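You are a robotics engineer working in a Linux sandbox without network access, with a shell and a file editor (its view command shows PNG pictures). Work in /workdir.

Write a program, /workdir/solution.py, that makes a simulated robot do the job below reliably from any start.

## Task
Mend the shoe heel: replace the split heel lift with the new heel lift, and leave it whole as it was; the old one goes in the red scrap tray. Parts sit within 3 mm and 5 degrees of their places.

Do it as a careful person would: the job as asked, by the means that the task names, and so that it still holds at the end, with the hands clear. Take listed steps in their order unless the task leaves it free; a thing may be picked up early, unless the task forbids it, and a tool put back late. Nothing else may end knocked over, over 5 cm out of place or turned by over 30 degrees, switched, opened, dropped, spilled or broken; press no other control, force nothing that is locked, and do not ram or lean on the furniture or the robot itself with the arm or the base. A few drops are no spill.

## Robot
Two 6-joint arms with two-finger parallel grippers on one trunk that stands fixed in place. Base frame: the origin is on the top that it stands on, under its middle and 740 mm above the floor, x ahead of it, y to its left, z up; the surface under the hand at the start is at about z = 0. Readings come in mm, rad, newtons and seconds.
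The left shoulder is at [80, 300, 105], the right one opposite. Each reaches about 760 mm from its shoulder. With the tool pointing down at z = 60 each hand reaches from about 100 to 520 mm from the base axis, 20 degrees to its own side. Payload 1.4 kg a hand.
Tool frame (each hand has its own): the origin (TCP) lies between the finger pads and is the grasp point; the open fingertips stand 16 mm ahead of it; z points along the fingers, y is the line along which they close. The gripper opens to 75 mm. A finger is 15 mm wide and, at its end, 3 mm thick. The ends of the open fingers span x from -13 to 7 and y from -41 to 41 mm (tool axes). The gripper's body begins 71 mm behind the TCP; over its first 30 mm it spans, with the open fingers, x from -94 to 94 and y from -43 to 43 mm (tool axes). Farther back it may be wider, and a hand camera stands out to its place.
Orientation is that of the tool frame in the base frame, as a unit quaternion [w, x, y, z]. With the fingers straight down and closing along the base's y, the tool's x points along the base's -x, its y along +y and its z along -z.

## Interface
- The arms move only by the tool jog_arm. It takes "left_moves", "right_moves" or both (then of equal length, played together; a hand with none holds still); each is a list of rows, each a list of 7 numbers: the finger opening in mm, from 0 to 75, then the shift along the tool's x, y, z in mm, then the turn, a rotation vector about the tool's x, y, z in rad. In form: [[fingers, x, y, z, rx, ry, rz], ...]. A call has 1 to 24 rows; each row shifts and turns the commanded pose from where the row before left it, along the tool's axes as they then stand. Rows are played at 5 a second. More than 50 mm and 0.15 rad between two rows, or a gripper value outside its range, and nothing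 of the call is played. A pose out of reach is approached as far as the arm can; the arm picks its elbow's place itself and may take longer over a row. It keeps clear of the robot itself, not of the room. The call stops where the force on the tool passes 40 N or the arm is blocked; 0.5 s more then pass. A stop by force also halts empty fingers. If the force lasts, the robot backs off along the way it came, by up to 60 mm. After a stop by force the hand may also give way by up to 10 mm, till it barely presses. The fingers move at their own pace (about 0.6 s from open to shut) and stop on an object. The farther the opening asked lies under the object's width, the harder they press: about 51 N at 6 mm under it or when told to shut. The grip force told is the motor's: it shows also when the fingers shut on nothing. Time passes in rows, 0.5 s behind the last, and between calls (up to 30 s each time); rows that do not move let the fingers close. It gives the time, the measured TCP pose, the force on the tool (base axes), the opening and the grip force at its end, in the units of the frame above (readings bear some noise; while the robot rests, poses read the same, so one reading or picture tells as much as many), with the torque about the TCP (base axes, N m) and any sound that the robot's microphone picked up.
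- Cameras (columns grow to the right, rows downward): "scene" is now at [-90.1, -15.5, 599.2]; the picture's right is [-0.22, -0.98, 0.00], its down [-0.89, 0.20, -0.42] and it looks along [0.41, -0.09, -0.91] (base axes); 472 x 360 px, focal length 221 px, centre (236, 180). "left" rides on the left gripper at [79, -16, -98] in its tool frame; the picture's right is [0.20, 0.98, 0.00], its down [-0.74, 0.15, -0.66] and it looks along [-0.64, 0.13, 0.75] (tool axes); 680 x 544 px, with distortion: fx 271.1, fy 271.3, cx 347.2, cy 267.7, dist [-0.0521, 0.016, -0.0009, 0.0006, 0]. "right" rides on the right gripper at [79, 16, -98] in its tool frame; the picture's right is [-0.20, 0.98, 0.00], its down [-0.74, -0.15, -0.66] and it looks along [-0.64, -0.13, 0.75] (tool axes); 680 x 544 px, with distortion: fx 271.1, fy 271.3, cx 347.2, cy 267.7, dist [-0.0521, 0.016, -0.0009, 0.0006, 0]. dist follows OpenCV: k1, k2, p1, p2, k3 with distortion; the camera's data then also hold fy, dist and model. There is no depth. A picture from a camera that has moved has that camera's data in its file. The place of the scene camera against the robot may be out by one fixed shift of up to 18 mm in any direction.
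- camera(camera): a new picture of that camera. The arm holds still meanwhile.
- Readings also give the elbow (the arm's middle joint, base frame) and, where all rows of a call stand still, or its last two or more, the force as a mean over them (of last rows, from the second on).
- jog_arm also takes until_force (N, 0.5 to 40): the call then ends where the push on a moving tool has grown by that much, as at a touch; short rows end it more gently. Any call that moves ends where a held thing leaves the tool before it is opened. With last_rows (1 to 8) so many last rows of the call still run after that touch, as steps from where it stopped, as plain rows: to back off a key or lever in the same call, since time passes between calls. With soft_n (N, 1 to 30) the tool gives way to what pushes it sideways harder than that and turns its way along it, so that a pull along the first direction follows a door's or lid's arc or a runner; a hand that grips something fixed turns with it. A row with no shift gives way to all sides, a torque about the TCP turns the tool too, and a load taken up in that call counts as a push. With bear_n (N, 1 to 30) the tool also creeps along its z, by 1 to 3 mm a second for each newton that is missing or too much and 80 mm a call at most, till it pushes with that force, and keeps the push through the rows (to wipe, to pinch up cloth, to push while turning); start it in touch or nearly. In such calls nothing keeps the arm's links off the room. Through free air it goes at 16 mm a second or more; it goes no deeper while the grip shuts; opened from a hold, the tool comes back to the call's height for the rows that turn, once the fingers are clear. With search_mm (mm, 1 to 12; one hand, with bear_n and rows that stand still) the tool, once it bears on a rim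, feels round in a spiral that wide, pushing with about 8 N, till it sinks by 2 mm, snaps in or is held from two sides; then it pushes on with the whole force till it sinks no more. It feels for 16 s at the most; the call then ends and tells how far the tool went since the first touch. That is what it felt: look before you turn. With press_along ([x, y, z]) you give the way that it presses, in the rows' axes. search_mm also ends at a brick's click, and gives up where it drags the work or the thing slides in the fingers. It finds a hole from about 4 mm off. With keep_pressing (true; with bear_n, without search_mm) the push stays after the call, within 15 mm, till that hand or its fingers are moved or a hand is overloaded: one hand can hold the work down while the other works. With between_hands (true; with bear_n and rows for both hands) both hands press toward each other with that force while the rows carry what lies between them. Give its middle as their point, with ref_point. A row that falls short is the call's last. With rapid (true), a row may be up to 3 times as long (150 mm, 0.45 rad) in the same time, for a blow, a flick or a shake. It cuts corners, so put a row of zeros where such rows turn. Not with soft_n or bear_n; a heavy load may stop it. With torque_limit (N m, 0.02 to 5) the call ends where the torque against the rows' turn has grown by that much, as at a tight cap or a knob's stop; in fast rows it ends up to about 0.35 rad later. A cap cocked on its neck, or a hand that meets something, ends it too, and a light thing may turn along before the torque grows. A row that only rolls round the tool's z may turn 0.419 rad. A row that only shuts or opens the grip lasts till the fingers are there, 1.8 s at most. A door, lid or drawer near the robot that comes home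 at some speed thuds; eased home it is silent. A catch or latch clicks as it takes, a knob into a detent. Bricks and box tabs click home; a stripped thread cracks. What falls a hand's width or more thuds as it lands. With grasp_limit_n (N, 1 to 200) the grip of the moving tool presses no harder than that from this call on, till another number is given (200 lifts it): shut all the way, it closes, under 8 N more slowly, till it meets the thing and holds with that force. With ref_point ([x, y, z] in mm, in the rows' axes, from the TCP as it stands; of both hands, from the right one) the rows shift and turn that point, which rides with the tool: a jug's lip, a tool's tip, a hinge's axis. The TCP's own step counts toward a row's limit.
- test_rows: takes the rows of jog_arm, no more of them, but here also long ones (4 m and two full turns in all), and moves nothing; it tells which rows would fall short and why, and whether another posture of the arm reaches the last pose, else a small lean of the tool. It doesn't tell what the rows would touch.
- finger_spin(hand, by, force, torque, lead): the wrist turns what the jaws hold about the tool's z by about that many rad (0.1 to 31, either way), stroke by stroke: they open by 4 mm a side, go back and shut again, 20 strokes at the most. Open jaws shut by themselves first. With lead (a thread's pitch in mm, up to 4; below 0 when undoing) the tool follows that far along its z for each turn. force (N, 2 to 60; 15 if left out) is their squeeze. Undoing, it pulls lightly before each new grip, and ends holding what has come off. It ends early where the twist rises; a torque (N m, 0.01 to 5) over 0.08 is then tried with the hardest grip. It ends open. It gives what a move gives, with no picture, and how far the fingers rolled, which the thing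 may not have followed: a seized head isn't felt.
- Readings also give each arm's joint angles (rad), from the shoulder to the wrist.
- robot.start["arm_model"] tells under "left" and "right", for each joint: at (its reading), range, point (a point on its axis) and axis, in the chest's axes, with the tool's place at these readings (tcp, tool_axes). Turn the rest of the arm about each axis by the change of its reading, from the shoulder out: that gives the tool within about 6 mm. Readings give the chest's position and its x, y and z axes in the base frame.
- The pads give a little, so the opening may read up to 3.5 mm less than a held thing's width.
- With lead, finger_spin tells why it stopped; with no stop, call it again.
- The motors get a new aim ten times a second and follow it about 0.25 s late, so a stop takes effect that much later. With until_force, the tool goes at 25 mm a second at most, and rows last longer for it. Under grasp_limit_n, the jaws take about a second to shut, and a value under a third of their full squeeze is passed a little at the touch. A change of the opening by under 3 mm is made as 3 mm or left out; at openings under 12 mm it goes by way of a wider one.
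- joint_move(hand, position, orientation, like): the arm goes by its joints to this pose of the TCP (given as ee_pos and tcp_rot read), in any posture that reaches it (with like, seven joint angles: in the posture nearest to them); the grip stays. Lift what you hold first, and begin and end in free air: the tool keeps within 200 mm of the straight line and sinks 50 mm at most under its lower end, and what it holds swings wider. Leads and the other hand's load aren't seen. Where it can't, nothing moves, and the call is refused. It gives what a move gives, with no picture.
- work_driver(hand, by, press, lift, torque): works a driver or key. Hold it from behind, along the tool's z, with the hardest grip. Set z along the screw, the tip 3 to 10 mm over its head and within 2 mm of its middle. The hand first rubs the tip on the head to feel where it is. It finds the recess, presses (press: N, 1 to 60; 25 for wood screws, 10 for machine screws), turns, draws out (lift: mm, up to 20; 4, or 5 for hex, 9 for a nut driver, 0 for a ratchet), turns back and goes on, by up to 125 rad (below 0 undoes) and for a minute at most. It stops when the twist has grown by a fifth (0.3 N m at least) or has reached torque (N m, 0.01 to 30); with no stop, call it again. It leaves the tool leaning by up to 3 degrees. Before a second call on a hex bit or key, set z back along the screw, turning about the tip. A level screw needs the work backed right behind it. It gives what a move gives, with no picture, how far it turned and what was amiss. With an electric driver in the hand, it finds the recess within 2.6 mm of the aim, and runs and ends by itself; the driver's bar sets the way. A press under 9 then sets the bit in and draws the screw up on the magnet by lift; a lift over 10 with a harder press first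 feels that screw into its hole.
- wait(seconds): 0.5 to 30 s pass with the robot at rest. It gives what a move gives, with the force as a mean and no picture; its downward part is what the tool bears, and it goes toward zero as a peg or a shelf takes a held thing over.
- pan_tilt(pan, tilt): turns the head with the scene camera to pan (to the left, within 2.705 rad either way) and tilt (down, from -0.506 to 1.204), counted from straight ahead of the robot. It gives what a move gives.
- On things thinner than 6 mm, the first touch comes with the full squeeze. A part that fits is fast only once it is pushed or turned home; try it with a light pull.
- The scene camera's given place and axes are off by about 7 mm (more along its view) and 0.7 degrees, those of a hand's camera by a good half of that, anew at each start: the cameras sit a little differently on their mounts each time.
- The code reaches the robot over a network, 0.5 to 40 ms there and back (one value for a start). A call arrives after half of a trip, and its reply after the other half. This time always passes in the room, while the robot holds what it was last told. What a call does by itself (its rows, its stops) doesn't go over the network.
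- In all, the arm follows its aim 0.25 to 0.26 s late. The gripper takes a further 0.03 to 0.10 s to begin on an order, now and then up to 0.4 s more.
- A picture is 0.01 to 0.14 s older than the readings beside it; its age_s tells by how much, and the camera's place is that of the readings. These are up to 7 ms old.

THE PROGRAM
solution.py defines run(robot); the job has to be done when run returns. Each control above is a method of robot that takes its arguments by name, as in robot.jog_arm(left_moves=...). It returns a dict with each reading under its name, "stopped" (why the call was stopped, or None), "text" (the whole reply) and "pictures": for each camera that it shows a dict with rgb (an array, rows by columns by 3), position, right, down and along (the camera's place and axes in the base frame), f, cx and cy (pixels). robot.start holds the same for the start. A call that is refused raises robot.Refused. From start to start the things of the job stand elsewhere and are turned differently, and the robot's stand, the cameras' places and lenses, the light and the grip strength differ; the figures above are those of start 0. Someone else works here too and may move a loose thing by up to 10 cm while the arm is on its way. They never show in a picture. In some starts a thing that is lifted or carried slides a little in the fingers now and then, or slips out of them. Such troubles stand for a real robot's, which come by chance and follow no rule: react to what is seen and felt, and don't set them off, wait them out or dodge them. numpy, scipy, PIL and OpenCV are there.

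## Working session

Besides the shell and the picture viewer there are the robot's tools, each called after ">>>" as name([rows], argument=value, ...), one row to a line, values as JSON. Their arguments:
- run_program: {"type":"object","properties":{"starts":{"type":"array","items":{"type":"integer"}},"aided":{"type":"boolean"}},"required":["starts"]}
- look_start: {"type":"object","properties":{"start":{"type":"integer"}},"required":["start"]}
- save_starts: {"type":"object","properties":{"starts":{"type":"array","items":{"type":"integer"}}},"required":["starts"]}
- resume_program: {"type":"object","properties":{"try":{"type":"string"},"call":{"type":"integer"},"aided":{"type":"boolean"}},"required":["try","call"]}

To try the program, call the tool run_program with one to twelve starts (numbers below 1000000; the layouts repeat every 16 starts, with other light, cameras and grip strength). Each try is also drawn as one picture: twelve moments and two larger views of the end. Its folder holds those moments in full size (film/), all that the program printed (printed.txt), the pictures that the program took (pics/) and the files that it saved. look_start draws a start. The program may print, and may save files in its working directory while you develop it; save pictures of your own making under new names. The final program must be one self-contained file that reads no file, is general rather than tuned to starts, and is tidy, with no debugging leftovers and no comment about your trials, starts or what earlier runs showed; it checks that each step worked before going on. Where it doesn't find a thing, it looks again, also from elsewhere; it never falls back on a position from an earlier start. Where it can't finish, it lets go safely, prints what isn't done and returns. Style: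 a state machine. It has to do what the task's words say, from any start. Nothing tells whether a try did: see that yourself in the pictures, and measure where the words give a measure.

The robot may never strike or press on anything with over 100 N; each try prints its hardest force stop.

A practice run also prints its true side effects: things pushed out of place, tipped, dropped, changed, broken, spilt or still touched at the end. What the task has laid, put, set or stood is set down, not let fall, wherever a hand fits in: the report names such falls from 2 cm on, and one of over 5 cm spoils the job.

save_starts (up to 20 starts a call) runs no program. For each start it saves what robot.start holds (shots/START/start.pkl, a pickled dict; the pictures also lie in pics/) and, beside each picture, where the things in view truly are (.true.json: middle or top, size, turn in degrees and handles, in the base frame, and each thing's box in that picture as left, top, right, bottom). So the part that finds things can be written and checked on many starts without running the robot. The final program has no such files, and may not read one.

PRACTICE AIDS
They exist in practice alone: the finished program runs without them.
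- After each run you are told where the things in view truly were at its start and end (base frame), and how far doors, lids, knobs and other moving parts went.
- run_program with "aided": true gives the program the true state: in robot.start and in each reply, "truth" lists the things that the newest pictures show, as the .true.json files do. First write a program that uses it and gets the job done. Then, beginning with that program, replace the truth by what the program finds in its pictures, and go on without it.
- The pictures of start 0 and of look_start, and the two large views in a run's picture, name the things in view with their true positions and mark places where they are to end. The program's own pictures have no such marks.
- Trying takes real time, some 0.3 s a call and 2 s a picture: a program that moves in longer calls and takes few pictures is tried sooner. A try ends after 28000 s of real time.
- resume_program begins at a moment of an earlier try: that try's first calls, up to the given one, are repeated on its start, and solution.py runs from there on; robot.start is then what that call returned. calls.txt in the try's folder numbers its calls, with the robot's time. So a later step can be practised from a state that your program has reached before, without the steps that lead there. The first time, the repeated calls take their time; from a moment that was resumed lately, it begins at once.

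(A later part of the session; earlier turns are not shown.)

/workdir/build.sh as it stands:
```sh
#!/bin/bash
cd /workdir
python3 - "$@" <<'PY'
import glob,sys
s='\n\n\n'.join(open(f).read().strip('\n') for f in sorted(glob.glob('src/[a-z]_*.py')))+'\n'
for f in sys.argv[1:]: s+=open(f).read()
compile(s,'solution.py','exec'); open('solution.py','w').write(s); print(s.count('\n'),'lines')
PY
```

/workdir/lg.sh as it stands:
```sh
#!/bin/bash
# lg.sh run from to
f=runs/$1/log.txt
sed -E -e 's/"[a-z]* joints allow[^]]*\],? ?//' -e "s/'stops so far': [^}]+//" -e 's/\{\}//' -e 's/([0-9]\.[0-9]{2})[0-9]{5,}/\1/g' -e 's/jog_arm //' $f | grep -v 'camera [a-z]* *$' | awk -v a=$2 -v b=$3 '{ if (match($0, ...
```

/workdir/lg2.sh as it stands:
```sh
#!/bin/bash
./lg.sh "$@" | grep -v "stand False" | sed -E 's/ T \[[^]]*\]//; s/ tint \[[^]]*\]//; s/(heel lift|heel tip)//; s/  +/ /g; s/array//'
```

```bash
cd /workdir && cp -r src tmp/src_027 && ./build.sh && cp solution.py tmp/solution_027.py; ./lg2.sh 027_start17 86 108 | cut -c1-190; echo; ./lg2.sh 026_start3 140 161 | cut -c1-190; echo; ./lg2.sh 027_start21 92 112 | cut -c1-190
```

```text
1496 lines
== pick_up new t=129.9 #86
 #87 134.4 right 19 [-12.3, -575.1, 187.3] F [-0.15, 1.94, -2.04] g 75.1 0.1 
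 #88 138.5 left 18 [235.6, 302.7, 84.7] F [1.41, -0.33, 0.83] g 75.1 0.0 
 stand True 0.97/81 [256.6 167. 102. ] -89.5 off [ 0. -0.3 -0.5 -1.1 -0.8 -0.1] 
 inspect new [218. 288. 0.1] True 0.98/73 0.30/68 0.72/80 0.40/70 [219.7 306.6 -0.4]
 grips left [(17.0, 23, 90, 15), (16.5, 18, 180, -10), (16.5, 31, 90, 20), (16.5, 15, 90, 10)]
 grips right []
 #90 143.4 left 18 [213.9, 313.3, 56.9] F [-0.48, -0.27, 1.34] g 75.1 0.0 
 part new 0.84/81 (([222. , 306.3, 0.2]), 169, 1, [-0.14, -0.00, 0.01])
 #92 144.9 left 4 [216.6, 312.2, 35.2] F [0.23, -1.0, 1.23] g 75.1 0.0 
 part new 0.74/81 None
 !! Trouble('the new is not where it was') 0.74/81 0.37/77 0.35/79 0.33/70
== recover new t=144.9 #93
 #94 145.9 joint_move left 0 [216.3, 312.0, 35.3] F [-0.4, 0.1, 0.7] g 75.1 0.1 
 #95 147.1 left 3 [216.3, 312.0, 35.4] F [-0.15, 0.09, 0.13] g 75.1 0.0 
 #96 149.0 left 7 [216.8, 311.8, 80.8] F [0.3, 0.09, -1.5] g 75.1 0.1 
== pick_up new t=149.0 #96
 #97 153.0 left 17 [237.6, 327.0, 86.9] F [-1.99, -0.62, -1.14] g 75.1 0.0 
 inspect new [222. 306.3 0.2] True 0.98/72 0.73/80 0.39/77 0.35/75 [220. 307.2 -0.2]
 grips left [(16.5, 20, 180, -10), (15.5, 29, 180, -20), (14.5, 33, -90, -10), (13.5, 52, -90, -20)]
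 grips right []
 #99 155.7 left 7 [208.1, 307.8, 57.6] F [-0.13, 0.21, 0.87] g 75.1 0.1 
 part new 0.98/82 (([220.1, 306.5, 0.2]), 169, 1, [0.25, -0.07, -0.03])
 #101 157.1 left 4 [209.7, 308.9, 37.2] F [-0.06, -0.22, 1.13] g 75.1 0.1 
 part new 0.98/82 (([220.1, 306.6, 0. ]), 169, 0, [0.21, -0.07, -0.03])
 #103 158.8 left 5 [208.9, 309.4, 19.1] F [-0.05, -0.78, 1.25] g 75.1 0.0 
 approach err [-0.2 0.1 0.1]
 part new 0.96/82 (([220.1, 306.9, -0.1]), 169, 1, [0.15, -0.07, -0.05])
 #105 160.2 left 3 [208.6, 309.2, 18.9] F [1.21, -1.07, 4.27] g 57.0 60.5 
 #106 161.9 left 6 [210.3, 309.2, 58.6] F [-0.28, -0.23, -1.58] g 57.0 60.2 
 held new 0.90/82 tips [6.6 0.3 3.2] rot [-16.5 0.6 179.2]
== park new t=161.9 #107
 #108 165.8 left 16 [173.6, 550.1, 181.7] F [-0.72, -1.87, -2.03] g 57.0 60.3 
 held new 0.89/82 tips [6.8 0.2 3.8] rot [-16.3 -0.2 179. ]

== pick_up sound t=204.3 #140
 #141 209.9 left 24 [269.8, 573.6, 167.9] F [1.5, 1.2, 1.3] g 75.0 0.1 
 #142 211.6 left 6 [271.5, 577.1, 85.0] F [-0.11, 0.5, 0.6] g 75.0 0.1 
 inspect sound [278.1 560.8 0.7] True 0.91/82 [276.7 560.4 -1.9]
 grips left [(26.0, 31, 0, 15), (25.5, 29, 0, 20), (25.5, 33, 0, 10), (25.0, 27, 0, 25)]
 grips right []
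 #144 214.0 left 7 [284.4, 563.1, 59.0] F [-0.36, 0.28, 1.09] g 75.0 0.0 
 part sound 0.07/82 None
 !! Trouble('the sound is not where it was') 0.47/83
== recover sound t=214.0 #145
 #146 214.9 joint_move left 0 [284.4, 563.4, 59.5] F [0.7, -0.1, -0.2] g 75.0 0.1 
 #147 216.0 left 3 [284.3, 563.4, 59.7] F [0.07, -0.24, 0.02] g 75.0 0.0 
 #148 217.7 left 6 [285.7, 565.0, 104.7] F [0.15, 0.32, -1.78] g 75.0 0.0 
== pick_up sound t=217.7 #148
 #149 219.3 left 5 [273.0, 573.7, 84.8] F [-1.46, -2.59, -1.32] g 75.0 0.0 
 inspect sound [276.7 560.4 -1.9] True 0.94/88 [328.4 499. -3.8]
 grips left [(21.0, 79, 0, 15), (20.5, 77, 0, 20), (20.5, 80, 0, 10), (20.0, 75, 0, 25)]
 grips right []
 #151 221.8 left 8 [337.2, 496.4, 54.5] F [0.17, 0.21, 1.1] g 75.0 0.0 
 part sound 0.87/84 (([330.3, 501.6, -2.6]), 50, 2, [-0.38, 0.17, 0.02])
 #153 223.2 left 4 [337.6, 500.4, 34.8] F [-0.38, 0.46, 1.02] g 75.0 0.1 
 part sound 0.87/83 (([330.7, 499.9, -2.4]), 50, 2, [-0.5, 0.17, 0.02])
 #155 224.7 left 4 [335.8, 497.8, 18.6] F [0.0, 0.04, 4.26] g 74.9 0.0 
 approach err [-2.9 -0.1 1.8]
 part sound 0.92/83 (([331. , 500.9, -1.8]), 50, 2, [-0.68, 0.15, 0.02])
 #157 226.1 left 4 [339.9, 500.0, 18.3] F [-0.46, -0.3, 2.46] g 74.9 0.0 
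 approach err [0.1 0.7 0.1]
 part sound 0.92/83 (([330. , 500.1, -2.4]), 50, 2, [-0.66, 0.15, 0.02])
 #159 227.6 left 3 [341.0, 499.7, 18.3] F [-0.26, -0.52, 4.68] g 55.0 59.6 
 #160 229.3 left 6 [341.7, 499.4, 56.6] F [0.45, -0.52, -1.84] g 55.0 59.9 
 held sound 0.89/83 tips [ 8.3 -0.7 4.1] rot [ -0.5 -15.7 0.1]
== put_on sound t=229.3 #161

== put_on new t=144.5 #92
 #93 149.3 left 20 [136.1, -12.4, 204.5] F [-0.74, 2.42, -2.55] g 57.0 58.0 
 held new 0.94/83 tips [ 5.2 -0.5 4.9] rot [ -0.1 -15. -0.1]
 stand True 0.87/125 [127.5 16.5 102.2] -88.8 off [0. 0.4 0.9 5.3 0.3 0.1] held@stand [ 4.7 4.1 73.1] [ 0.5 -0.8 0.8]
 held new 0.94/83 tips [ 5.1 -0.5 5. ] rot [ -0.1 -15. -0.2]
 stand True 0.87/125 [127.4 16.5 102.2] -88.8 off [0. 0.4 0.9 5.3 0.3 0.1] held@stand [ 4.8 4.2 72.9] [ 0.6 -0.9 0.8]
 #96 151.4 left 6 [132.9, -9.6, 164.4] F [0.47, -2.91, 1.27] g 57.0 57.6 
 approach err [ 0.8 -0.4 -0.7]
 held new 0.95/83 tips [ 5.7 -0.4 4.5] rot [ 0.3 -15.8 -0.2]
 stand True 0.87/82 [128.2 17.2 102. ] -88.6 off [0. 0.4 0.9 5.3 0.3 0.1] held@stand [ 1. -0.1 33.6] [-0.4 0.9 -0.2]
 #98 154.1 left 10 [133.0, -10.4, 160.4] F [0.37, -0.76, 7.54] g 57.0 57.8 
 push (12, 1.5) 7.9 lag [ 1. -3. 44. -42. -0. -1.]
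 stand True 0.86/79 [127.9 18. 101.2] -88.5 off [0. 0.4 0.9 5.3 0.3 0.1] held@stand [ 2.3 0.2 30.2] [-0.3 0.5 -0.2]
 #100 171.2 left 2 [133.1, -8.3, 163.4] F [-0.08, -0.1, 9.33] g 57.0 57.7 {'the left tool went since the first touch': [1.6, 1.5, 1.4]}
 #101 172.0 joint_move left 0 [134.3, -8.8, 164.7] F [0.5, -0.1, 1.0] g 57.0 58.1 
 stand True 0.81/80 [127.2 17.5 101.8] -88.7 off [0. 0.4 0.9 5.3 0.3 0.1] held@stand [ 2.5 2.5 31.5] [ 0.9 -4.8 -0.7]
 !! Trouble('the new missed the pins') 
== recover new t=172.0 #102
 #103 172.9 joint_move left 0 [135.0, -8.7, 164.9] F [0.2, 1.5, -0.6] g 57.0 58.0 
 #104 174.7 left 6 [134.7, -7.0, 203.6] F [-0.35, 2.44, -2.46] g 57.0 57.8 
== put_on new t=174.7 #104
 #105 176.0 left 4 [133.5, -5.9, 201.1] F [-0.18, 2.48, -2.38] g 57.0 58.1 
 held new 0.96/83 tips [ 5.3 -0.4 4.7] rot [ -0.2 -15.6 -0.2]
 stand True 0.87/117 [129. 17.9 101.9] -88.5 off [0. 0.4 0.9 5.3 0.3 0.1] held@stand [-1. 0.2 70.3] [0.5 0. 0.5]
 held new 0.96/83 tips [ 5.2 -0.5 4.8] rot [ -0.2 -15.6 -0.3]
 stand True 0.87/117 [129.1 18. 101.8] -88.6 off [0. 0.4 0.9 5.3 0.3 0.1] held@stand [-0.9 0.2 70.3] [ 0.4 -0. 0.6]
 #108 178.1 left 6 [132.0, -8.3, 164.4] F [0.11, -2.84, 1.29] g 57.0 58.1 
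 approach err [-2.1 -0.2 -0.2]
 held new 0.95/83 tips [ 5.7 -0.4 4.5] rot [ 0.3 -16. -0.1]
 stand True 0.85/81 [128.9 17.8 101.9] -88.5 off [0. 0.4 0.9 5.3 0.3 0.1] held@stand [ 0. -2.1 33.6] [-0.6 0.5 -0.7]
 #110 179.9 left 5 [132.9, -8.7, 164.6] F [0.28, -2.67, 1.08] g 57.0 57.9 
 approach err [-0.9 -0.4 -0. ]
 held new 0.95/83 tips [ 5.7 -0.4 4.5] rot [ 0.2 -16. -0.1]
 stand True 0.86/82 [128.7 17.9 102.2] -88.5 off [0. 0.4 0.9 5.3 0.3 0.1] held@stand [ 0.8 -0.8 33.2] [-0.1 0.4 -0.2]
 #112 182.8 left 11 [132.7, -9.0, 150.7] F [0.59, -1.77, 1.43] g 57.0 58.0 
 push (12, 1.5) -1.7 lag [ -2. -9. 16. -21. -3. -2.]
 stand True 0.82/72 [128.4 18.1 101.8] -88.5 off [0. 0.4 0.9 5.3 0.3 0.1] held@stand [ 0.7 -0.6 19.9] [ 0. 0.7 -0.1]
```

```bash
cd /workdir && ./lg2.sh 027_start23 51 85 | cut -c1-170; echo; ./lg2.sh 027_start28 63 80 | cut -c1-170; ./lg2.sh 027_start28 105 152 | cut -c1-170
```

```text
 #51 80.3 left 5 [109.3, 579.2, 52.8] F [0.12, -0.02, -1.25] g 75.0 0.1 
== take_off split t=80.3 #51
 #52 82.7 left 9 [0.8, 563.4, 182.3] F [0.31, 0.01, -1.03] g 75.0 0.1 
 #53 83.8 right 3 [-16.7, -573.1, 186.5] F [0.42, 0.65, -0.43] g 75.0 0.1 
 #54 89.1 right 24 [360.5, -110.8, 196.6] F [-4.3, -1.4, -2.1] g 75.0 0.0 
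 #55 91.2 right 8 [201.6, 43.1, 194.4] F [-2.11, -3.18, -2.78] g 75.0 0.2 
 stand True 0.96/121 [214.9 70.8 102.4] -86.7 off [ 0. -0.2 -0.4 -2. -0.1 -0. ] 
 #57 93.1 right 6 [210.6, 51.2, 138.8] F [-0.79, 0.52, 1.15] g 75.0 0.2 
 stand True 0.86/114 [215.1 70.9 102.4] -86.7 off [ 0. -0.2 -0.4 -2. -0.1 -0. ] 
 #59 94.8 right 5 [210.8, 51.8, 116.0] F [0.88, 2.93, 1.22] g 75.0 0.0 
 approach err [-1.6 0.9 -2.8]
 stand True 0.85/109 [215. 71.7 103.5] -86.7 off [ 0. -0.2 -0.4 -2. -0.1 -0. ] 
 #61 96.6 right 6 [211.6, 52.9, 117.4] F [1.0, 3.1, 1.13] g 75.0 0.1 
 approach err [-0.7 0.9 -2.8]
 stand True 0.85/112 [215. 71.5 103.2] -86.7 off [ 0. -0.2 -0.4 -2. -0.1 -0. ] 
 #63 98.5 right 6 [212.4, 52.7, 118.8] F [1.3, 3.04, 1.08] g 75.0 0.1 
 approach err [ 0.6 0.7 -1.2]
 stand True 0.86/113 [215.5 71. 103.2] -86.9 off [ 0. -0.2 -0.4 -2. -0.1 -0. ] 
 #65 99.9 right 3 [211.9, 52.8, 118.0] F [0.42, 3.76, 1.1] g 59.8 60.2 
 !! Trouble('the fingers did not close on the split ') 
== recover split t=99.9 #65
 #66 100.7 joint_move right 0 [211.9, 52.9, 117.9] F [-0.3, -0.4, 0.4] g 59.8 60.1 
 #67 102.0 right 3 [211.9, 52.9, 117.9] F [-0.03, 0.2, -0.19] g 74.8 0.0 
 #68 103.7 right 6 [212.8, 54.0, 164.9] F [-1.94, -3.41, -2.03] g 74.8 0.0 
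== take_off split t=103.7 #68
 #69 104.8 right 3 [212.8, 54.0, 164.9] F [-1.73, -3.23, -2.0] g 74.8 0.0 
 #70 106.2 right 4 [211.6, 49.8, 192.2] F [1.17, 2.4, 1.41] g 74.8 0.1 
 stand True 0.95/116 [214.9 69.8 102. ] -86.8 off [ 0. -0.1 -0.3 -1.8 -0.1 -0. ] 
 #72 108.0 right 6 [211.8, 51.2, 138.8] F [-0.33, 0.13, 0.97] g 74.8 0.1 
 stand True 0.86/114 [215.2 69.6 101. ] -86.9 off [ 0. -0.1 -0.3 -1.8 -0.1 -0. ] 
 #74 109.7 right 5 [212.4, 51.0, 114.5] F [1.17, 3.39, 1.19] g 74.8 0.1 
 approach err [-0.6 -0.4 -4. ]
 stand True 0.83/111 [214.5 70.3 102. ] -87.1 off [ 0. -0.1 -0.3 -1.8 -0.1 -0. ] 
 #76 111.5 right 6 [212.7, 51.2, 118.0] F [1.03, 3.23, 1.21] g 74.8 0.1 
 approach err [ 0.6 -0.3 -1.5]
 stand True 0.86/113 [214.5 70.2 102.3] -87.0 off [ 0. -0.1 -0.3 -1.8 -0.1 -0. ] 
 #78 113.4 right 6 [212.8, 51.3, 118.2] F [1.15, 3.31, 0.88] g 74.8 0.1 
 approach err [ 0.6 -0.1 -1.6]
 stand True 0.86/113 [214.6 70.3 102.3] -87.0 off [ 0. -0.1 -0.3 -1.8 -0.1 -0. ] 
 #80 115.2 right 6 [213.0, 51.8, 120.2] F [1.14, 3.61, 1.29] g 74.8 0.1 
 approach err [1.2 0.3 0.7]
 stand True 0.86/113 [214.8 70.4 102.5] -87.0 off [ 0. -0.1 -0.3 -1.8 -0.1 -0. ] 
 #82 117.1 right 3 [211.8, 51.9, 120.2] F [1.15, 3.4, 0.95] g 57.2 60.4 
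 #83 119.7 right 10 [211.9, 52.3, 167.4] F [-1.99, -3.45, -2.56] g 57.2 60.1 
 #84 121.2 right 5 [212.3, 51.9, 187.0] F [-1.68, -3.76, -3.05] g 57.2 59.7 
 held split 0.92/82 tips [ 5.8 -0.6 5.2] rot [ -23.9 1. -178.3]
 stand True 0.75/102 [214.3 69.2 101. ] -86.7 off [ 0. -0.1 -0.3 -1.8 -0.1 -0. ] held@stand [-0.6 1. 68. ] [-0.7 -0. -0.2]
== scrap split t=121.2 #85

 #63 93.7 left 5 [-62.3, 536.2, 59.8] F [0.18, 0.0, -1.52] g 75.0 0.0 
== take_off split t=93.7 #63
 #64 96.0 left 8 [-9.3, 560.0, 185.2] F [0.2, -1.65, -1.01] g 75.0 0.0 
 #65 97.1 right 3 [-16.6, -574.1, 186.2] F [0.12, 0.05, 0.04] g 75.0 0.1 
 #66 102.5 right 24 [261.7, -71.9, 194.1] F [-2.3, -0.7, -1.0] g 75.0 0.1 
 #67 103.8 right 4 [203.9, -29.7, 194.5] F [-1.27, -1.94, -2.1] g 75.0 0.0 
 stand True 0.95/117 [201.6 -32.2 102.2] -87.8 off [ 0. 0. 0.1 1.1 2.2 -0.1] 
 #69 105.8 right 7 [198.0, -35.0, 143.4] F [1.0, 2.36, 1.36] g 75.0 0.0 
 stand True 0.85/116 [201.8 -31.8 103.1] -87.6 off [ 0. 0. 0.1 1.1 2.2 -0.1] 
 #71 107.3 right 4 [198.3, -34.3, 123.2] F [0.99, 1.86, 0.86] g 75.0 0.0 
 approach err [-0.3 -0.1 -1.1]
 stand True 0.87/112 [201.6 -32. 103.3] -87.9 off [ 0. 0. 0.1 1.1 2.2 -0.1] 
 #73 108.8 right 4 [198.4, -34.1, 124.4] F [0.78, 2.08, 0.94] g 75.0 0.0 
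 approach err [ 0.3 0.4 -0.3]
 stand True 0.89/113 [201.5 -32.1 103.4] -87.9 off [ 0. 0. 0.1 1.1 2.2 -0.1] 
 #75 110.2 right 3 [198.0, -34.0, 124.3] F [0.75, 2.59, 1.0] g 57.1 56.0 
 #76 113.2 right 10 [198.2, -33.9, 171.6] F [-1.48, -1.8, -2.1] g 0.0 38.7 {'stopped': 'stopped in row 10 (right hand): the held thing left the tool; the commanded pose i
 !! Trouble('the split slipped out of the fingers') 
== recover split t=113.2 #76
 #77 113.9 joint_move right 0 [198.1, -33.9, 171.6] F [0.3, -0.7, -0.2] g 0.0 38.3 
 #78 115.6 right 3 [198.3, -34.0, 171.6] F [-0.01, -0.02, -0.12] g 75.0 0.2 
 #79 117.2 right 5 [198.4, -33.6, 195.9] F [-0.97, -2.3, -2.14] g 75.0 0.0 
== take_off split t=117.2 #79
 #80 118.3 right 3 [198.3, -33.8, 196.0] F [-1.26, -1.94, -2.05] g 75.0 0.1 
== pick_up new t=149.4 #105
 #106 152.7 right 13 [-8.8, -577.0, 187.8] F [0.43, 2.24, -2.17] g 75.0 0.0 
 #107 157.9 left 23 [242.9, 86.2, 88.7] F [0.13, -0.16, 1.18] g 75.0 0.0 
 stand True 0.99/66 [213.4 -30.9 101.9] -90.5 off [ 0. -0. -0.2 -2.8 -0.1 -0.1] 
 inspect new [252.1 65.4 -0.4] True 0.96/82 0.45/80 0.39/81 0.68/82 [262. 53.7 -0.1]
 grips left [(9.2, 8, -90, 0), (8.3, 8, -90, -10), (7.7, 8, -90, -20)]
 grips right [(12.7, 14, 0, 5), (12.5, 20, 0, 0), (12.0, 17, -90, 15), (11.5, 18, -90, 10)]
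 #109 164.0 left 24 [19.5, 565.1, 179.2] F [-1.7, -0.1, -1.8] g 75.0 0.1 
 #110 165.1 left 3 [-11.5, 557.0, 182.6] F [0.17, 0.08, -1.63] g 75.0 0.0 
 #111 170.5 right 24 [421.9, -174.3, 124.6] F [-3.0, -0.7, -1.5] g 75.0 0.3 
 #112 173.4 right 12 [256.7, 65.4, 61.7] F [-0.4, 0.04, 0.73] g 75.0 0.0 
 part new 0.97/79 (([248.6, 52.2, 0. ]), 114, 1, [0.07, -0.07, -0.03])
 #114 175.1 right 5 [243.2, 61.0, 29.4] F [1.45, 3.16, -0.05] g 75.0 0.1 
 part new 0.96/82 (([245.9, 54.4, 1.6]), 115, 1, [0.0, -0.05, -0.01])
 #116 176.5 right 4 [242.0, 64.7, 19.3] F [0.87, 1.17, 1.94] g 75.0 0.1 
 approach err [ 0.9 -1.2 -0.8]
 part new 0.97/80 (([247.2, 54.6, 1.1]), 114, 1, [0.00, -0.05, -0.01])
 #118 178.0 right 3 [241.7, 64.8, 19.2] F [-0.24, 0.12, 2.5] g 56.9 56.1 
 #119 179.5 right 5 [241.6, 62.7, 55.3] F [-0.32, 0.13, -1.92] g 56.9 56.3 
 held new 0.92/82 tips [5.3 0.4 1.8] rot [ 0.5 -4.8 0.1]
== park new t=179.5 #120
 #121 183.6 right 17 [299.6, -51.5, 187.7] F [2.13, 2.12, 1.98] g 56.9 55.8 
 held new 0.92/82 tips [5.1 0.5 2.1] rot [ 0.6 -4.6 0.3]
 #123 188.9 right 22 [341.9, -96.8, 69.0] F [-0.03, 0.31, 0.77] g 56.9 56.4 
 held new 0.91/82 tips [5. 0.5 2.2] rot [ 0.4 -4.8 0.1]
 #125 190.9 right 7 [342.1, -96.6, 27.0] F [-0.1, 0.29, 0.84] g 56.9 56.0 
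 #126 192.5 right 5 [341.4, -96.0, 19.2] F [0.8, -0.4, 7.79] g 56.9 55.7 
 push (12,) 4.4 lag [ -3. 22. 24. -44. -2. -1.]
 #127 194.0 right 5 [341.0, -95.7, 18.7] F [1.31, -1.3, 13.27] g 56.9 55.5 
 push (12,) 11.6 lag [ 1. 39. 31. -62. 2. 1.]
 #128 195.1 right 3 [341.2, -96.0, 19.9] F [0.49, -0.73, 3.11] g 56.9 56.1 
 #129 196.5 right 3 [344.5, -94.8, 20.7] F [0.38, -0.52, 1.05] g 75.0 0.0 
 #130 198.0 right 5 [344.5, -95.2, 55.7] F [-0.06, -0.38, -1.2] g 75.0 0.1 
== pick_up new t=198.0 #130
 #131 203.6 right 24 [-8.5, -577.8, 189.0] F [0.8, -0.2, -1.7] g 75.0 0.0 
 #132 204.5 right 2 [-8.4, -577.5, 190.3] F [-0.38, -0.59, -1.16] g 75.0 0.0 
 #133 210.1 left 24 [206.2, 107.2, 184.5] F [-0.5, 2.0, 0.6] g 75.0 0.0 
 #134 213.4 left 14 [338.7, -60.2, 79.7] F [0.02, -0.63, 1.31] g 75.0 0.0 
 inspect new [ 338. -100.6 -1.1] True 0.95/81 0.53/82 0.33/68 0.21/82 [357.5 -34.1 0.9]
 grips left [(26.0, 29, 0, 15), (25.5, 26, 0, 20), (25.0, 23, 0, 25), (24.5, 21, 0, 30)]
 grips right [(14.0, 30, 180, 15), (13.5, 33, 180, 20), (13.5, 28, 180, 10), (13.0, 35, 180, 25)]
 #136 216.0 left 7 [337.1, -26.6, 40.1] F [2.16, -2.54, 0.74] g 75.0 0.0 
 part new 0.90/80 (([357.8, -33.5, 2.1]), -89, 1, [-0.46, 0.0, 0.03])
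 #138 217.4 left 4 [341.0, -25.7, 30.6] F [2.25, -2.76, 1.54] g 75.0 0.0 
 part new 0.87/75 (([360.4, -34.3, 3. ]), -89, 1, [-0.34, 0.00, 0.05])
 #140 218.9 left 4 [347.0, -25.1, 17.8] F [-0.35, 0.17, 3.57] g 75.0 0.0 
 approach err [-4. 1.3 -2.7]
 part new 0.94/73 (([363.5, -36.5, 5.3]), -91, 9, [-0.74, 0.01, 0.07])
 #142 220.7 left 6 [359.4, -30.0, 22.9] F [-1.76, 1.17, 6.85] g 74.8 0.0 
 approach err [ 2.4 -1.5 -0.7]
 part new 0.93/83 (([364.4, -36.1, 0.4]), -91, 1, [-0.49, -0.0, 0.05])
 #144 222.4 left 5 [350.3, -25.7, 18.0] F [0.2, -1.22, 8.63] g 74.8 0.2 
 approach err [-4.9 2.5 0.4]
 part new 0.87/76 (([365.1, -36. , 0.6]), -90, 1, [-0.31, 0.01, 0.07])
 #146 224.2 left 6 [349.9, -24.8, 17.2] F [-0.86, -0.73, 9.43] g 74.8 0.0 
 approach err [-6.1 2.7 -0.7]
 part new 0.88/74 (([364.6, -36.3, 0.7]), -90, 1, [-0.55, 0.01, 0.07])
 #148 226.1 left 6 [350.2, -24.7, 17.3] F [-2.23, -0.05, 10.2] g 74.8 0.0 
 !! Trouble('the left hand met something') 
== recover new t=226.1 #148
 #149 226.8 joint_move left 0 [350.4, -24.7, 18.1] F [-2.4, 1.4, 1.5] g 75.0 0.0 
 #150 228.1 left 3 [351.1, -23.8, 18.2] F [-1.75, 1.12, 0.24] g 75.0 0.1 
 #151 229.9 left 6 [352.4, -21.4, 57.9] F [-0.25, -0.31, -1.3] g 75.0 0.0 
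== pick_up new t=229.9 #151
 #152 232.7 left 11 [353.2, 10.1, 89.9] F [2.47, -2.76, 0.84] g 75.0 0.1 
 inspect new [364.6 -36.3 0.7] True 0.97/89 0.26/81 0.35/78 0.42/80 [365.7 -35. 0.6]
 grips left [(21.0, 25, 0, 15), (20.5, 21, 0, 20), (20.0, 17, 0, 25), (19.1, 14, 0, 30)]
 grips right [(14.0, 23, 180, 15), (13.5, 25, 180, 20), (13.5, 20, 180, 10), (13.0, 28, 180, 25)]
```

```bash
cd /workdir && wc -l src/* && cat src/a_geom.py src/b_model.py
```

```text
   94 src/a_geom.py
  219 src/b_model.py
  199 src/c_fit.py
  100 src/d_find.py
  189 src/e_arm.py
  233 src/f_hand.py
  454 src/g_job.py
 1488 total
from collections import Counter, namedtuple
from contextlib import suppress

import cv2
import numpy as np
from scipy.spatial.transform import Rotation

DEG = np.pi / 180
X, Y, Z = np.eye(3)
WIDE = 75.0
LOW_THINGS = 30.0
HAND_SHADE = 1.0
ENOUGH_ROOM, DRAG = 10.0, 70.0
WORKPLACE = np.array([280.0, 0.0, 0.0])
MOST_FAILURES, MOST_STEPS = 5, 70
RUN_UP = np.array([0.012, 0.016, 0.016, 0.02, 0.025, 0.03])
DEAD_STEP = np.array([0.001, 0.001, 0.001, 0.002, 0.002, 0.004])


# ---------------------------------------------------------------- frames

def unit(v):
    return v / np.maximum(np.linalg.norm(v, axis=-1, keepdims=True), 1e-9)


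def frame(shift=(0, 0, 0), turn=(0, 0, 0)):
    """A 4 x 4 pose from a shift and a rotation vector."""
    pose = np.eye(4)
    pose[:3, :3] = cv2.Rodrigues(np.array(turn, float))[0]
    pose[:3, 3] = shift
    return pose


def frame_of_axes(origin, x, y, z):
    u, _, vt = np.linalg.svd(np.array([x, y, z], float).T)
    pose = frame(origin)
    pose[:3, :3] = u @ vt
    return pose


def inverse(pose):
    return np.linalg.inv(pose)


def carry(pose, points):
    return np.asarray(points, float) @ pose[:3, :3].T + pose[:3, 3]


def turn_of(matrix):
    return Rotation.from_matrix(matrix[:3, :3]).as_rotvec()


def gap(a, b):
    """Shift and turn that lead from pose a to pose b, in the axes of a."""
    step = inverse(a) @ b
    return np.r_[step[:3, 3], turn_of(step)]


def size(step, shift, turn):
    """How long a step is, counted in the given shift or turn."""
    return max(np.linalg.norm(step[:3]) / shift, np.linalg.norm(step[3:]) / turn)


def wrapped(angle):
    return (angle + np.pi) % (2 * np.pi) - np.pi


def raised(pose, height):
    return frame(Z * height) @ pose


def heading(pose):
    return np.arctan2(pose[1, 0], pose[0, 0])


def tilt(pose):
    return np.arccos(np.clip(pose[2, 2], -1, 1))


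def level(pose, height):
    """The same place and heading, lying flat at the given height."""
    return frame([*pose[:2, 3], height], Z * heading(pose))


def pointing_down(place, way, pitch=0.0):
    """A tool pose with the fingers down, leaning forward by pitch; its camera is at the back."""
    return frame(place, Z * way) @ frame(turn=Y * (np.pi - pitch))


def spread(shift, turn):
    """Standard deviations of a pose: millimetres and degrees in, millimetres and radians out."""
    return np.r_[np.broadcast_to(shift, 3), np.broadcast_to(turn, 3) * DEG]


# ---------------------------------------------------------------- shapes (millimetres)
# A part's origin is on its underside between its holes; x runs to its straight front, z up.
# The stand's origin is on the heel seat between the pins, with the same axes.
# A tint is brightness, red over green and green over blue, as logarithms against the table's wood;
# a part has a lowest and a highest one.
# An edge point is a row: place, tangent, expected colour step outward (zero: any), rounding radius.

Block = namedtuple('Block', 'pose low high rounding')
Part = namedtuple('Part', 'name length width height holes tint')
TIP = Part('rubber heel tip', 56.2, 54.0, 11.5, False, ((-2.4, -0.36, -0.48), (-0.45, -0.05, -0.14)))
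SOUND = Part('sound heel lift', 57.5, 56.0, 12.0, True, ((-0.9, 0.08, -0.1), (0.1, 0.45, 0.25)))
SPLIT = Part('split heel lift', 58.0, 58.0, 12.0, True, ((-0.9, -0.32, -0.38), (0.1, -0.06, -0.1)))
NEW = Part('new heel lift', 58.0, 58.0, 12.0, True, ((-0.1, -0.32, -0.17), (0.7, 0.1, 0.15)))
SEAT = Part('heel seat', 59.2, 60.2, 5.3, False, ((-2.6, -0.5, -0.6), (0.2, 0.7, 0.4)))
WORN, MENDED = [SPLIT, SOUND, TIP], [NEW, SOUND, TIP]

FRONT = 27.1
PIN_X, PIN_RADIUS, PIN_TOP, HOLE_RADIUS = 12.0, 2.0, 31.0, 2.6
SEAT_Z, ON_PINS = 102.0, 27.5
PLATE_BACK, PLATE_FRONT, PLATE_HALF, PLATE_HEIGHT, PLATE_ROUNDING = -41.2, 98.9, 60.0, 10.2, 3.8
BOLTS, BOLT_RADIUS, BOLT_HEIGHT = [(x, y) for x in (-28.3, 85.8) for y in (-47.1, 47.1)], 4.7, 13.3
TRAY_HALF, TRAY_WALL, TRAY_HEIGHT, TRAY_FLOOR = (70.0, 65.0), 8.0, 30.0, 4.0

# Where the cameras are meant to sit on the tools, and the outline that each sees of its two
# fingers: from the outer base over the tip to the inner base, y counted outward from the pad.
MOUNTS = {'left': frame([78.6, -16.4, -98.1], [-0.5994, -0.4875, 1.304]),
          'right': frame([78.6, 16.4, -98.1], [-0.5146, -0.6329, 1.6899])}
FINGERS = np.array([[[6.5, 24.5, -51.6], [6.4, 7.5, -10.7], [6.6, 2.4, 16.9],
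                     [6.3, -0.2, 16.0], [-7.8, -0.2, 15.3], [-34.0, 0.4, -23.8]],
                    [[9.2, 20.0, -48.0], [9.0, 5.9, -13.5], [8.2, 1.9, 14.4],
                     [6.6, 0.0, 15.5], [-5.1, 0.2, 15.6], [-36.3, 0.2, -25.2]]])
FINGER_LENGTH, FINGER_HALF, PAD_GIVE = 16.0, 6.5, 0.9
# Cuts through a finger, which flares into a long fin: z, least x, greatest x, thickness.
FINGER_SECTIONS = [(16, -7, 7, 2.5), (-11, -26, 9, 7.5), (-32, -42, 9, 17), (-45, -62, 10, 22),
                   (-54, -88, 12, 25), (-71, -88, 12, 25)]
LOOSE_GRIP_ROOM, STACK_GRIP_ROOM = 1.8, 3.0

ANY = np.zeros(3)
DARK_INSIDE = unit(np.ones(3))
GREY_ON_WOOD = unit(np.array([1.0, 0.45, 0.0]))


def height_of(stack):
    return sum(part.height for part in stack)


def centre_of(part):
    return np.array([FRONT - part.length / 2, 0, part.height / 2])


def heel_shape(part):
    """Points and outward normals round a heel lift."""
    half = part.width / 2
    centre = FRONT - part.length + half
    across, along = np.linspace(-0.92, 0.92, 14) * half, np.linspace(centre + 2, FRONT - 2, 7)
    angle = np.linspace(92, 268, 24) * DEG
    rays = np.c_[np.cos(angle), np.sin(angle)]
    flat = np.vstack([np.c_[np.full(14, FRONT), across], np.c_[along[::-1], np.full(7, half)],
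                      rays * half + [centre, 0], np.c_[along, np.full(7, -half)]])
    return flat, np.vstack([np.tile([1, 0], (14, 1)), np.tile([0, 1], (7, 1)), rays, np.tile([0, -1], (7, 1))])


def ring_shape(x, y, radius):
    angle = np.arange(8) * 45 * DEG
    rays = np.c_[np.cos(angle), np.sin(angle)]
    return rays * radius + [x, y], rays


def box_shape(back, front, half, count=16, corner=7):
    along = np.linspace(back + corner, front - corner, count)
    across, one = np.linspace(corner - half, half - corner, count), np.ones(count)
    flat = np.vstack([np.c_[front * one, across], np.c_[along, half * one],
                      np.c_[back * one, across], np.c_[along, -half * one]])
    return flat, np.repeat([[1, 0], [0, 1], [-1, 0], [0, -1]], count, axis=0)


def facing(shape, eye):
    flat, normals = shape
    return (unit(eye[:2] - flat) * normals).sum(axis=1)


def edge_rows(shape, height, step=ANY, radius=0.0):
    """Edge points along a level outline."""
    flat, normals = shape
    one = np.ones(len(flat))
    return np.c_[flat, height * one, -normals[:, 1], normals[:, 0], 0 * one, np.outer(one, step), radius * one]


def solid_of(shape, bottom, top, pose=np.eye(4)):
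    """The planes (normal, distance) round an upright prism."""
    flat, normals = shape
    planes = np.vstack([np.c_[normals, np.zeros(len(flat)), (flat * normals).sum(axis=1)],
                        [0, 0, 1, top], [0, 0, -1, -bottom]])
    normals = planes[:, :3] @ pose[:3, :3].T
    return np.c_[normals, planes[:, 3] + normals @ pose[:3, 3]]


def part_model(part, holes=True, squash=np.eye(3)):
    """A loose part: its upper rim, its holes and the near side of its lower rim."""
    shape = heel_shape(part)

    def model(eye):
        edges = [edge_rows(shape, part.height), edge_rows(shape, 0.0)[facing(shape, eye) > 0.3]]
        if part.holes and holes:
            edges += [edge_rows(ring_shape(x, 0, HOLE_RADIUS), part.height, DARK_INSIDE) for x in (-PIN_X, PIN_X)]
        edges = np.vstack(edges)
        edges[:, 0:3] = edges[:, 0:3] @ squash
        return edges, []
    return model


def stand_model(stack):
    """The stand's plate and bolts, the heel seat, the parts stacked on it and the pins."""
    round_ = PLATE_ROUNDING
    plate = box_shape(PLATE_BACK + round_, PLATE_FRONT - round_, PLATE_HALF - round_)
    seat = heel_shape(SEAT)

    def model(eye):
        near, side = facing(plate, eye) > 0, facing(seat, eye)
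        edges = [edge_rows(plate, round_ - SEAT_Z, GREY_ON_WOOD, round_)[near],
                 edge_rows(plate, PLATE_HEIGHT - round_ - SEAT_Z, GREY_ON_WOOD, round_)[~near],
                 edge_rows(seat, -SEAT.height, 0.5 * DARK_INSIDE)[side > 0.1]]
        edges += [edge_rows(ring_shape(x, y, BOLT_RADIUS), BOLT_HEIGHT - SEAT_Z, -DARK_INSIDE) for x, y in BOLTS]
        hiding = [solid_of(box_shape(-36.0, 250.0, 37.0, 2), -75.0, -SEAT.height - 0.5),
                  solid_of(seat, -SEAT.height, 0.0)]
        for k, part in enumerate(stack):
            shape, bottom = heel_shape(part), height_of(stack[:k])
            edges.append(edge_rows(shape, bottom)[facing(shape, eye) > 0.2])
            hiding.append(solid_of(shape, bottom, bottom + part.height))
        if stack:
            edges.append(edge_rows(heel_shape(stack[-1]), height_of(stack)))
        else:
            edges.append(edge_rows(seat, 0.0, 0.5 * DARK_INSIDE)[side < -0.05])
        edges += [[x, 0, z, 0, 0, way, *ANY, PIN_RADIUS] for z in np.arange(height_of(stack) + 2, PIN_TOP - 6, 2.5)
                  for x in (-PIN_X, PIN_X) for way in (-1, 1)]
        return np.vstack(edges), hiding
    return model


def finger_outlines(hand, opening):
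    """Each finger's side of the tool and its outline."""
    sides = (-1, 1) if hand == 'left' else (1, -1)
    return [(side, (outline + Y * opening / 2) * [1, side, 1]) for side, outline in zip(sides, FINGERS)]


def finger_model(hand, opening):
    edges = [[*(a + share * (b - a)), *(unit(b - a) * side), *DARK_INSIDE, 0]
             for side, outline in finger_outlines(hand, opening)
             for a, b, count in zip(outline, outline[1:], (12, 8, 2, 3, 14))
             for share in (np.arange(count) + 0.7) / (count + 0.4)]
    return lambda eye: (np.array(edges), [])


def corners_of(low, high):
    return np.array([[x, y, z] for x in (low[0], high[0]) for y in (low[1], high[1]) for z in (low[2], high[2])], float)


def outline_of(part):
    """Points round the lower and the upper rim of a part."""
    flat = heel_shape(part)[0]
    return np.vstack([np.c_[flat, np.full(len(flat), height)] for height in (0.0, part.height)])


def gripper_points(hand, opening):
    """Points on the fingers, the gripper's body and its camera."""
    sections = [[[x, y + opening / 2, z] for x in np.linspace(front, back, 5) for y in (0, thickness)]
                for z, front, back, thickness in FINGER_SECTIONS]
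    finger = np.vstack([*sections, *((np.array(a) + b) / 2 for a, b in zip(sections, sections[1:]))])
    body = [[x, y, z] for x in np.linspace(-94, 8, 5) for y in (-43, -15, 15, 43) for z in (-71, -101, -140)]
    camera = MOUNTS[hand][:3, 3] + corners_of((-16, -16, -26), (16, 16, 6))
    return np.vstack([finger, finger * [1, -1, 1], body, camera, camera[::2] - 35 * X])


def shoe_blocks(stand, stack):
    """The plate, less the room that fingertips can do without, the shoe from heel to toe, the pins and the stack."""
    return [Block(stand, (PLATE_BACK + 5, 5 - PLATE_HALF, -SEAT_Z), (PLATE_FRONT - 5, PLATE_HALF - 5, 5 - SEAT_Z), 0.0),
            Block(stand, (-2, 0, 15 - SEAT_Z), (45, 0, 0), 36.0),
            Block(stand, (45, -32, -62), (85, 32, 15), 6.0),
            Block(stand, (125, 0, -45), (180, 0, 36), 50.0),
            Block(stand, (-PIN_X, 0, 0), (PIN_X, 0, PIN_TOP), 4.0),
            Block(stand, (-20, -19, 0), (FRONT - 8, 19, height_of(stack)), 10.0)]


def tray_blocks(tray):
    """The tray's four walls."""
    x, y = np.array(TRAY_HALF) - TRAY_WALL / 2
    ends = [((-x, -y), (x, -y)), ((-x, y), (x, y)), ((-x, -y), (-x, y)), ((x, -y), (x, y))]
    return [Block(tray, (*a, 0), (*b, TRAY_HEIGHT - 5), 0.0) for a, b in ends]


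def clearance(points, blocks):
    """The least distance of points from blocks that are rounded in plan."""
    distances = [np.inf]
    for block in blocks:
        local = carry(inverse(block.pose), points).reshape(-1, 3)
        x, y, z = np.maximum(block.low - local, local - block.high).T
        distances.append(corner_distance(corner_distance(x, y) - block.rounding, z).min())
    return min(distances)


def corner_distance(a, b):
    return np.hypot(np.maximum(a, 0), np.maximum(b, 0)) + np.minimum(np.maximum(a, b), 0)


def finger_room(in_hand):
    """How far above the underside of a held part the fingers end."""
    return carry(inverse(in_hand), [[x, 0, FINGER_LENGTH] for x in (-FINGER_HALF, FINGER_HALF)])[:, 2].min()


def grip_on(part, turn, pitch, room=LOOSE_GRIP_ROOM):
    """The tool's pose on a part: across its sides near the pins, or from its front to its back."""
    x = 6.0 if abs(np.cos(turn)) > 0.5 else centre_of(part)[0]
    tips = [x, 0, room + FINGER_HALF * abs(np.sin(pitch))]
    return pointing_down(tips, turn, pitch) @ frame(-Z * FINGER_LENGTH)


def touch_on(place, way, pitch):
    """The tool's pose with the lowest corner of its shut fingers on a place."""
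    return pointing_down(place, way, pitch) @ frame([-FINGER_HALF * np.sign(pitch), 0, -FINGER_LENGTH])
```

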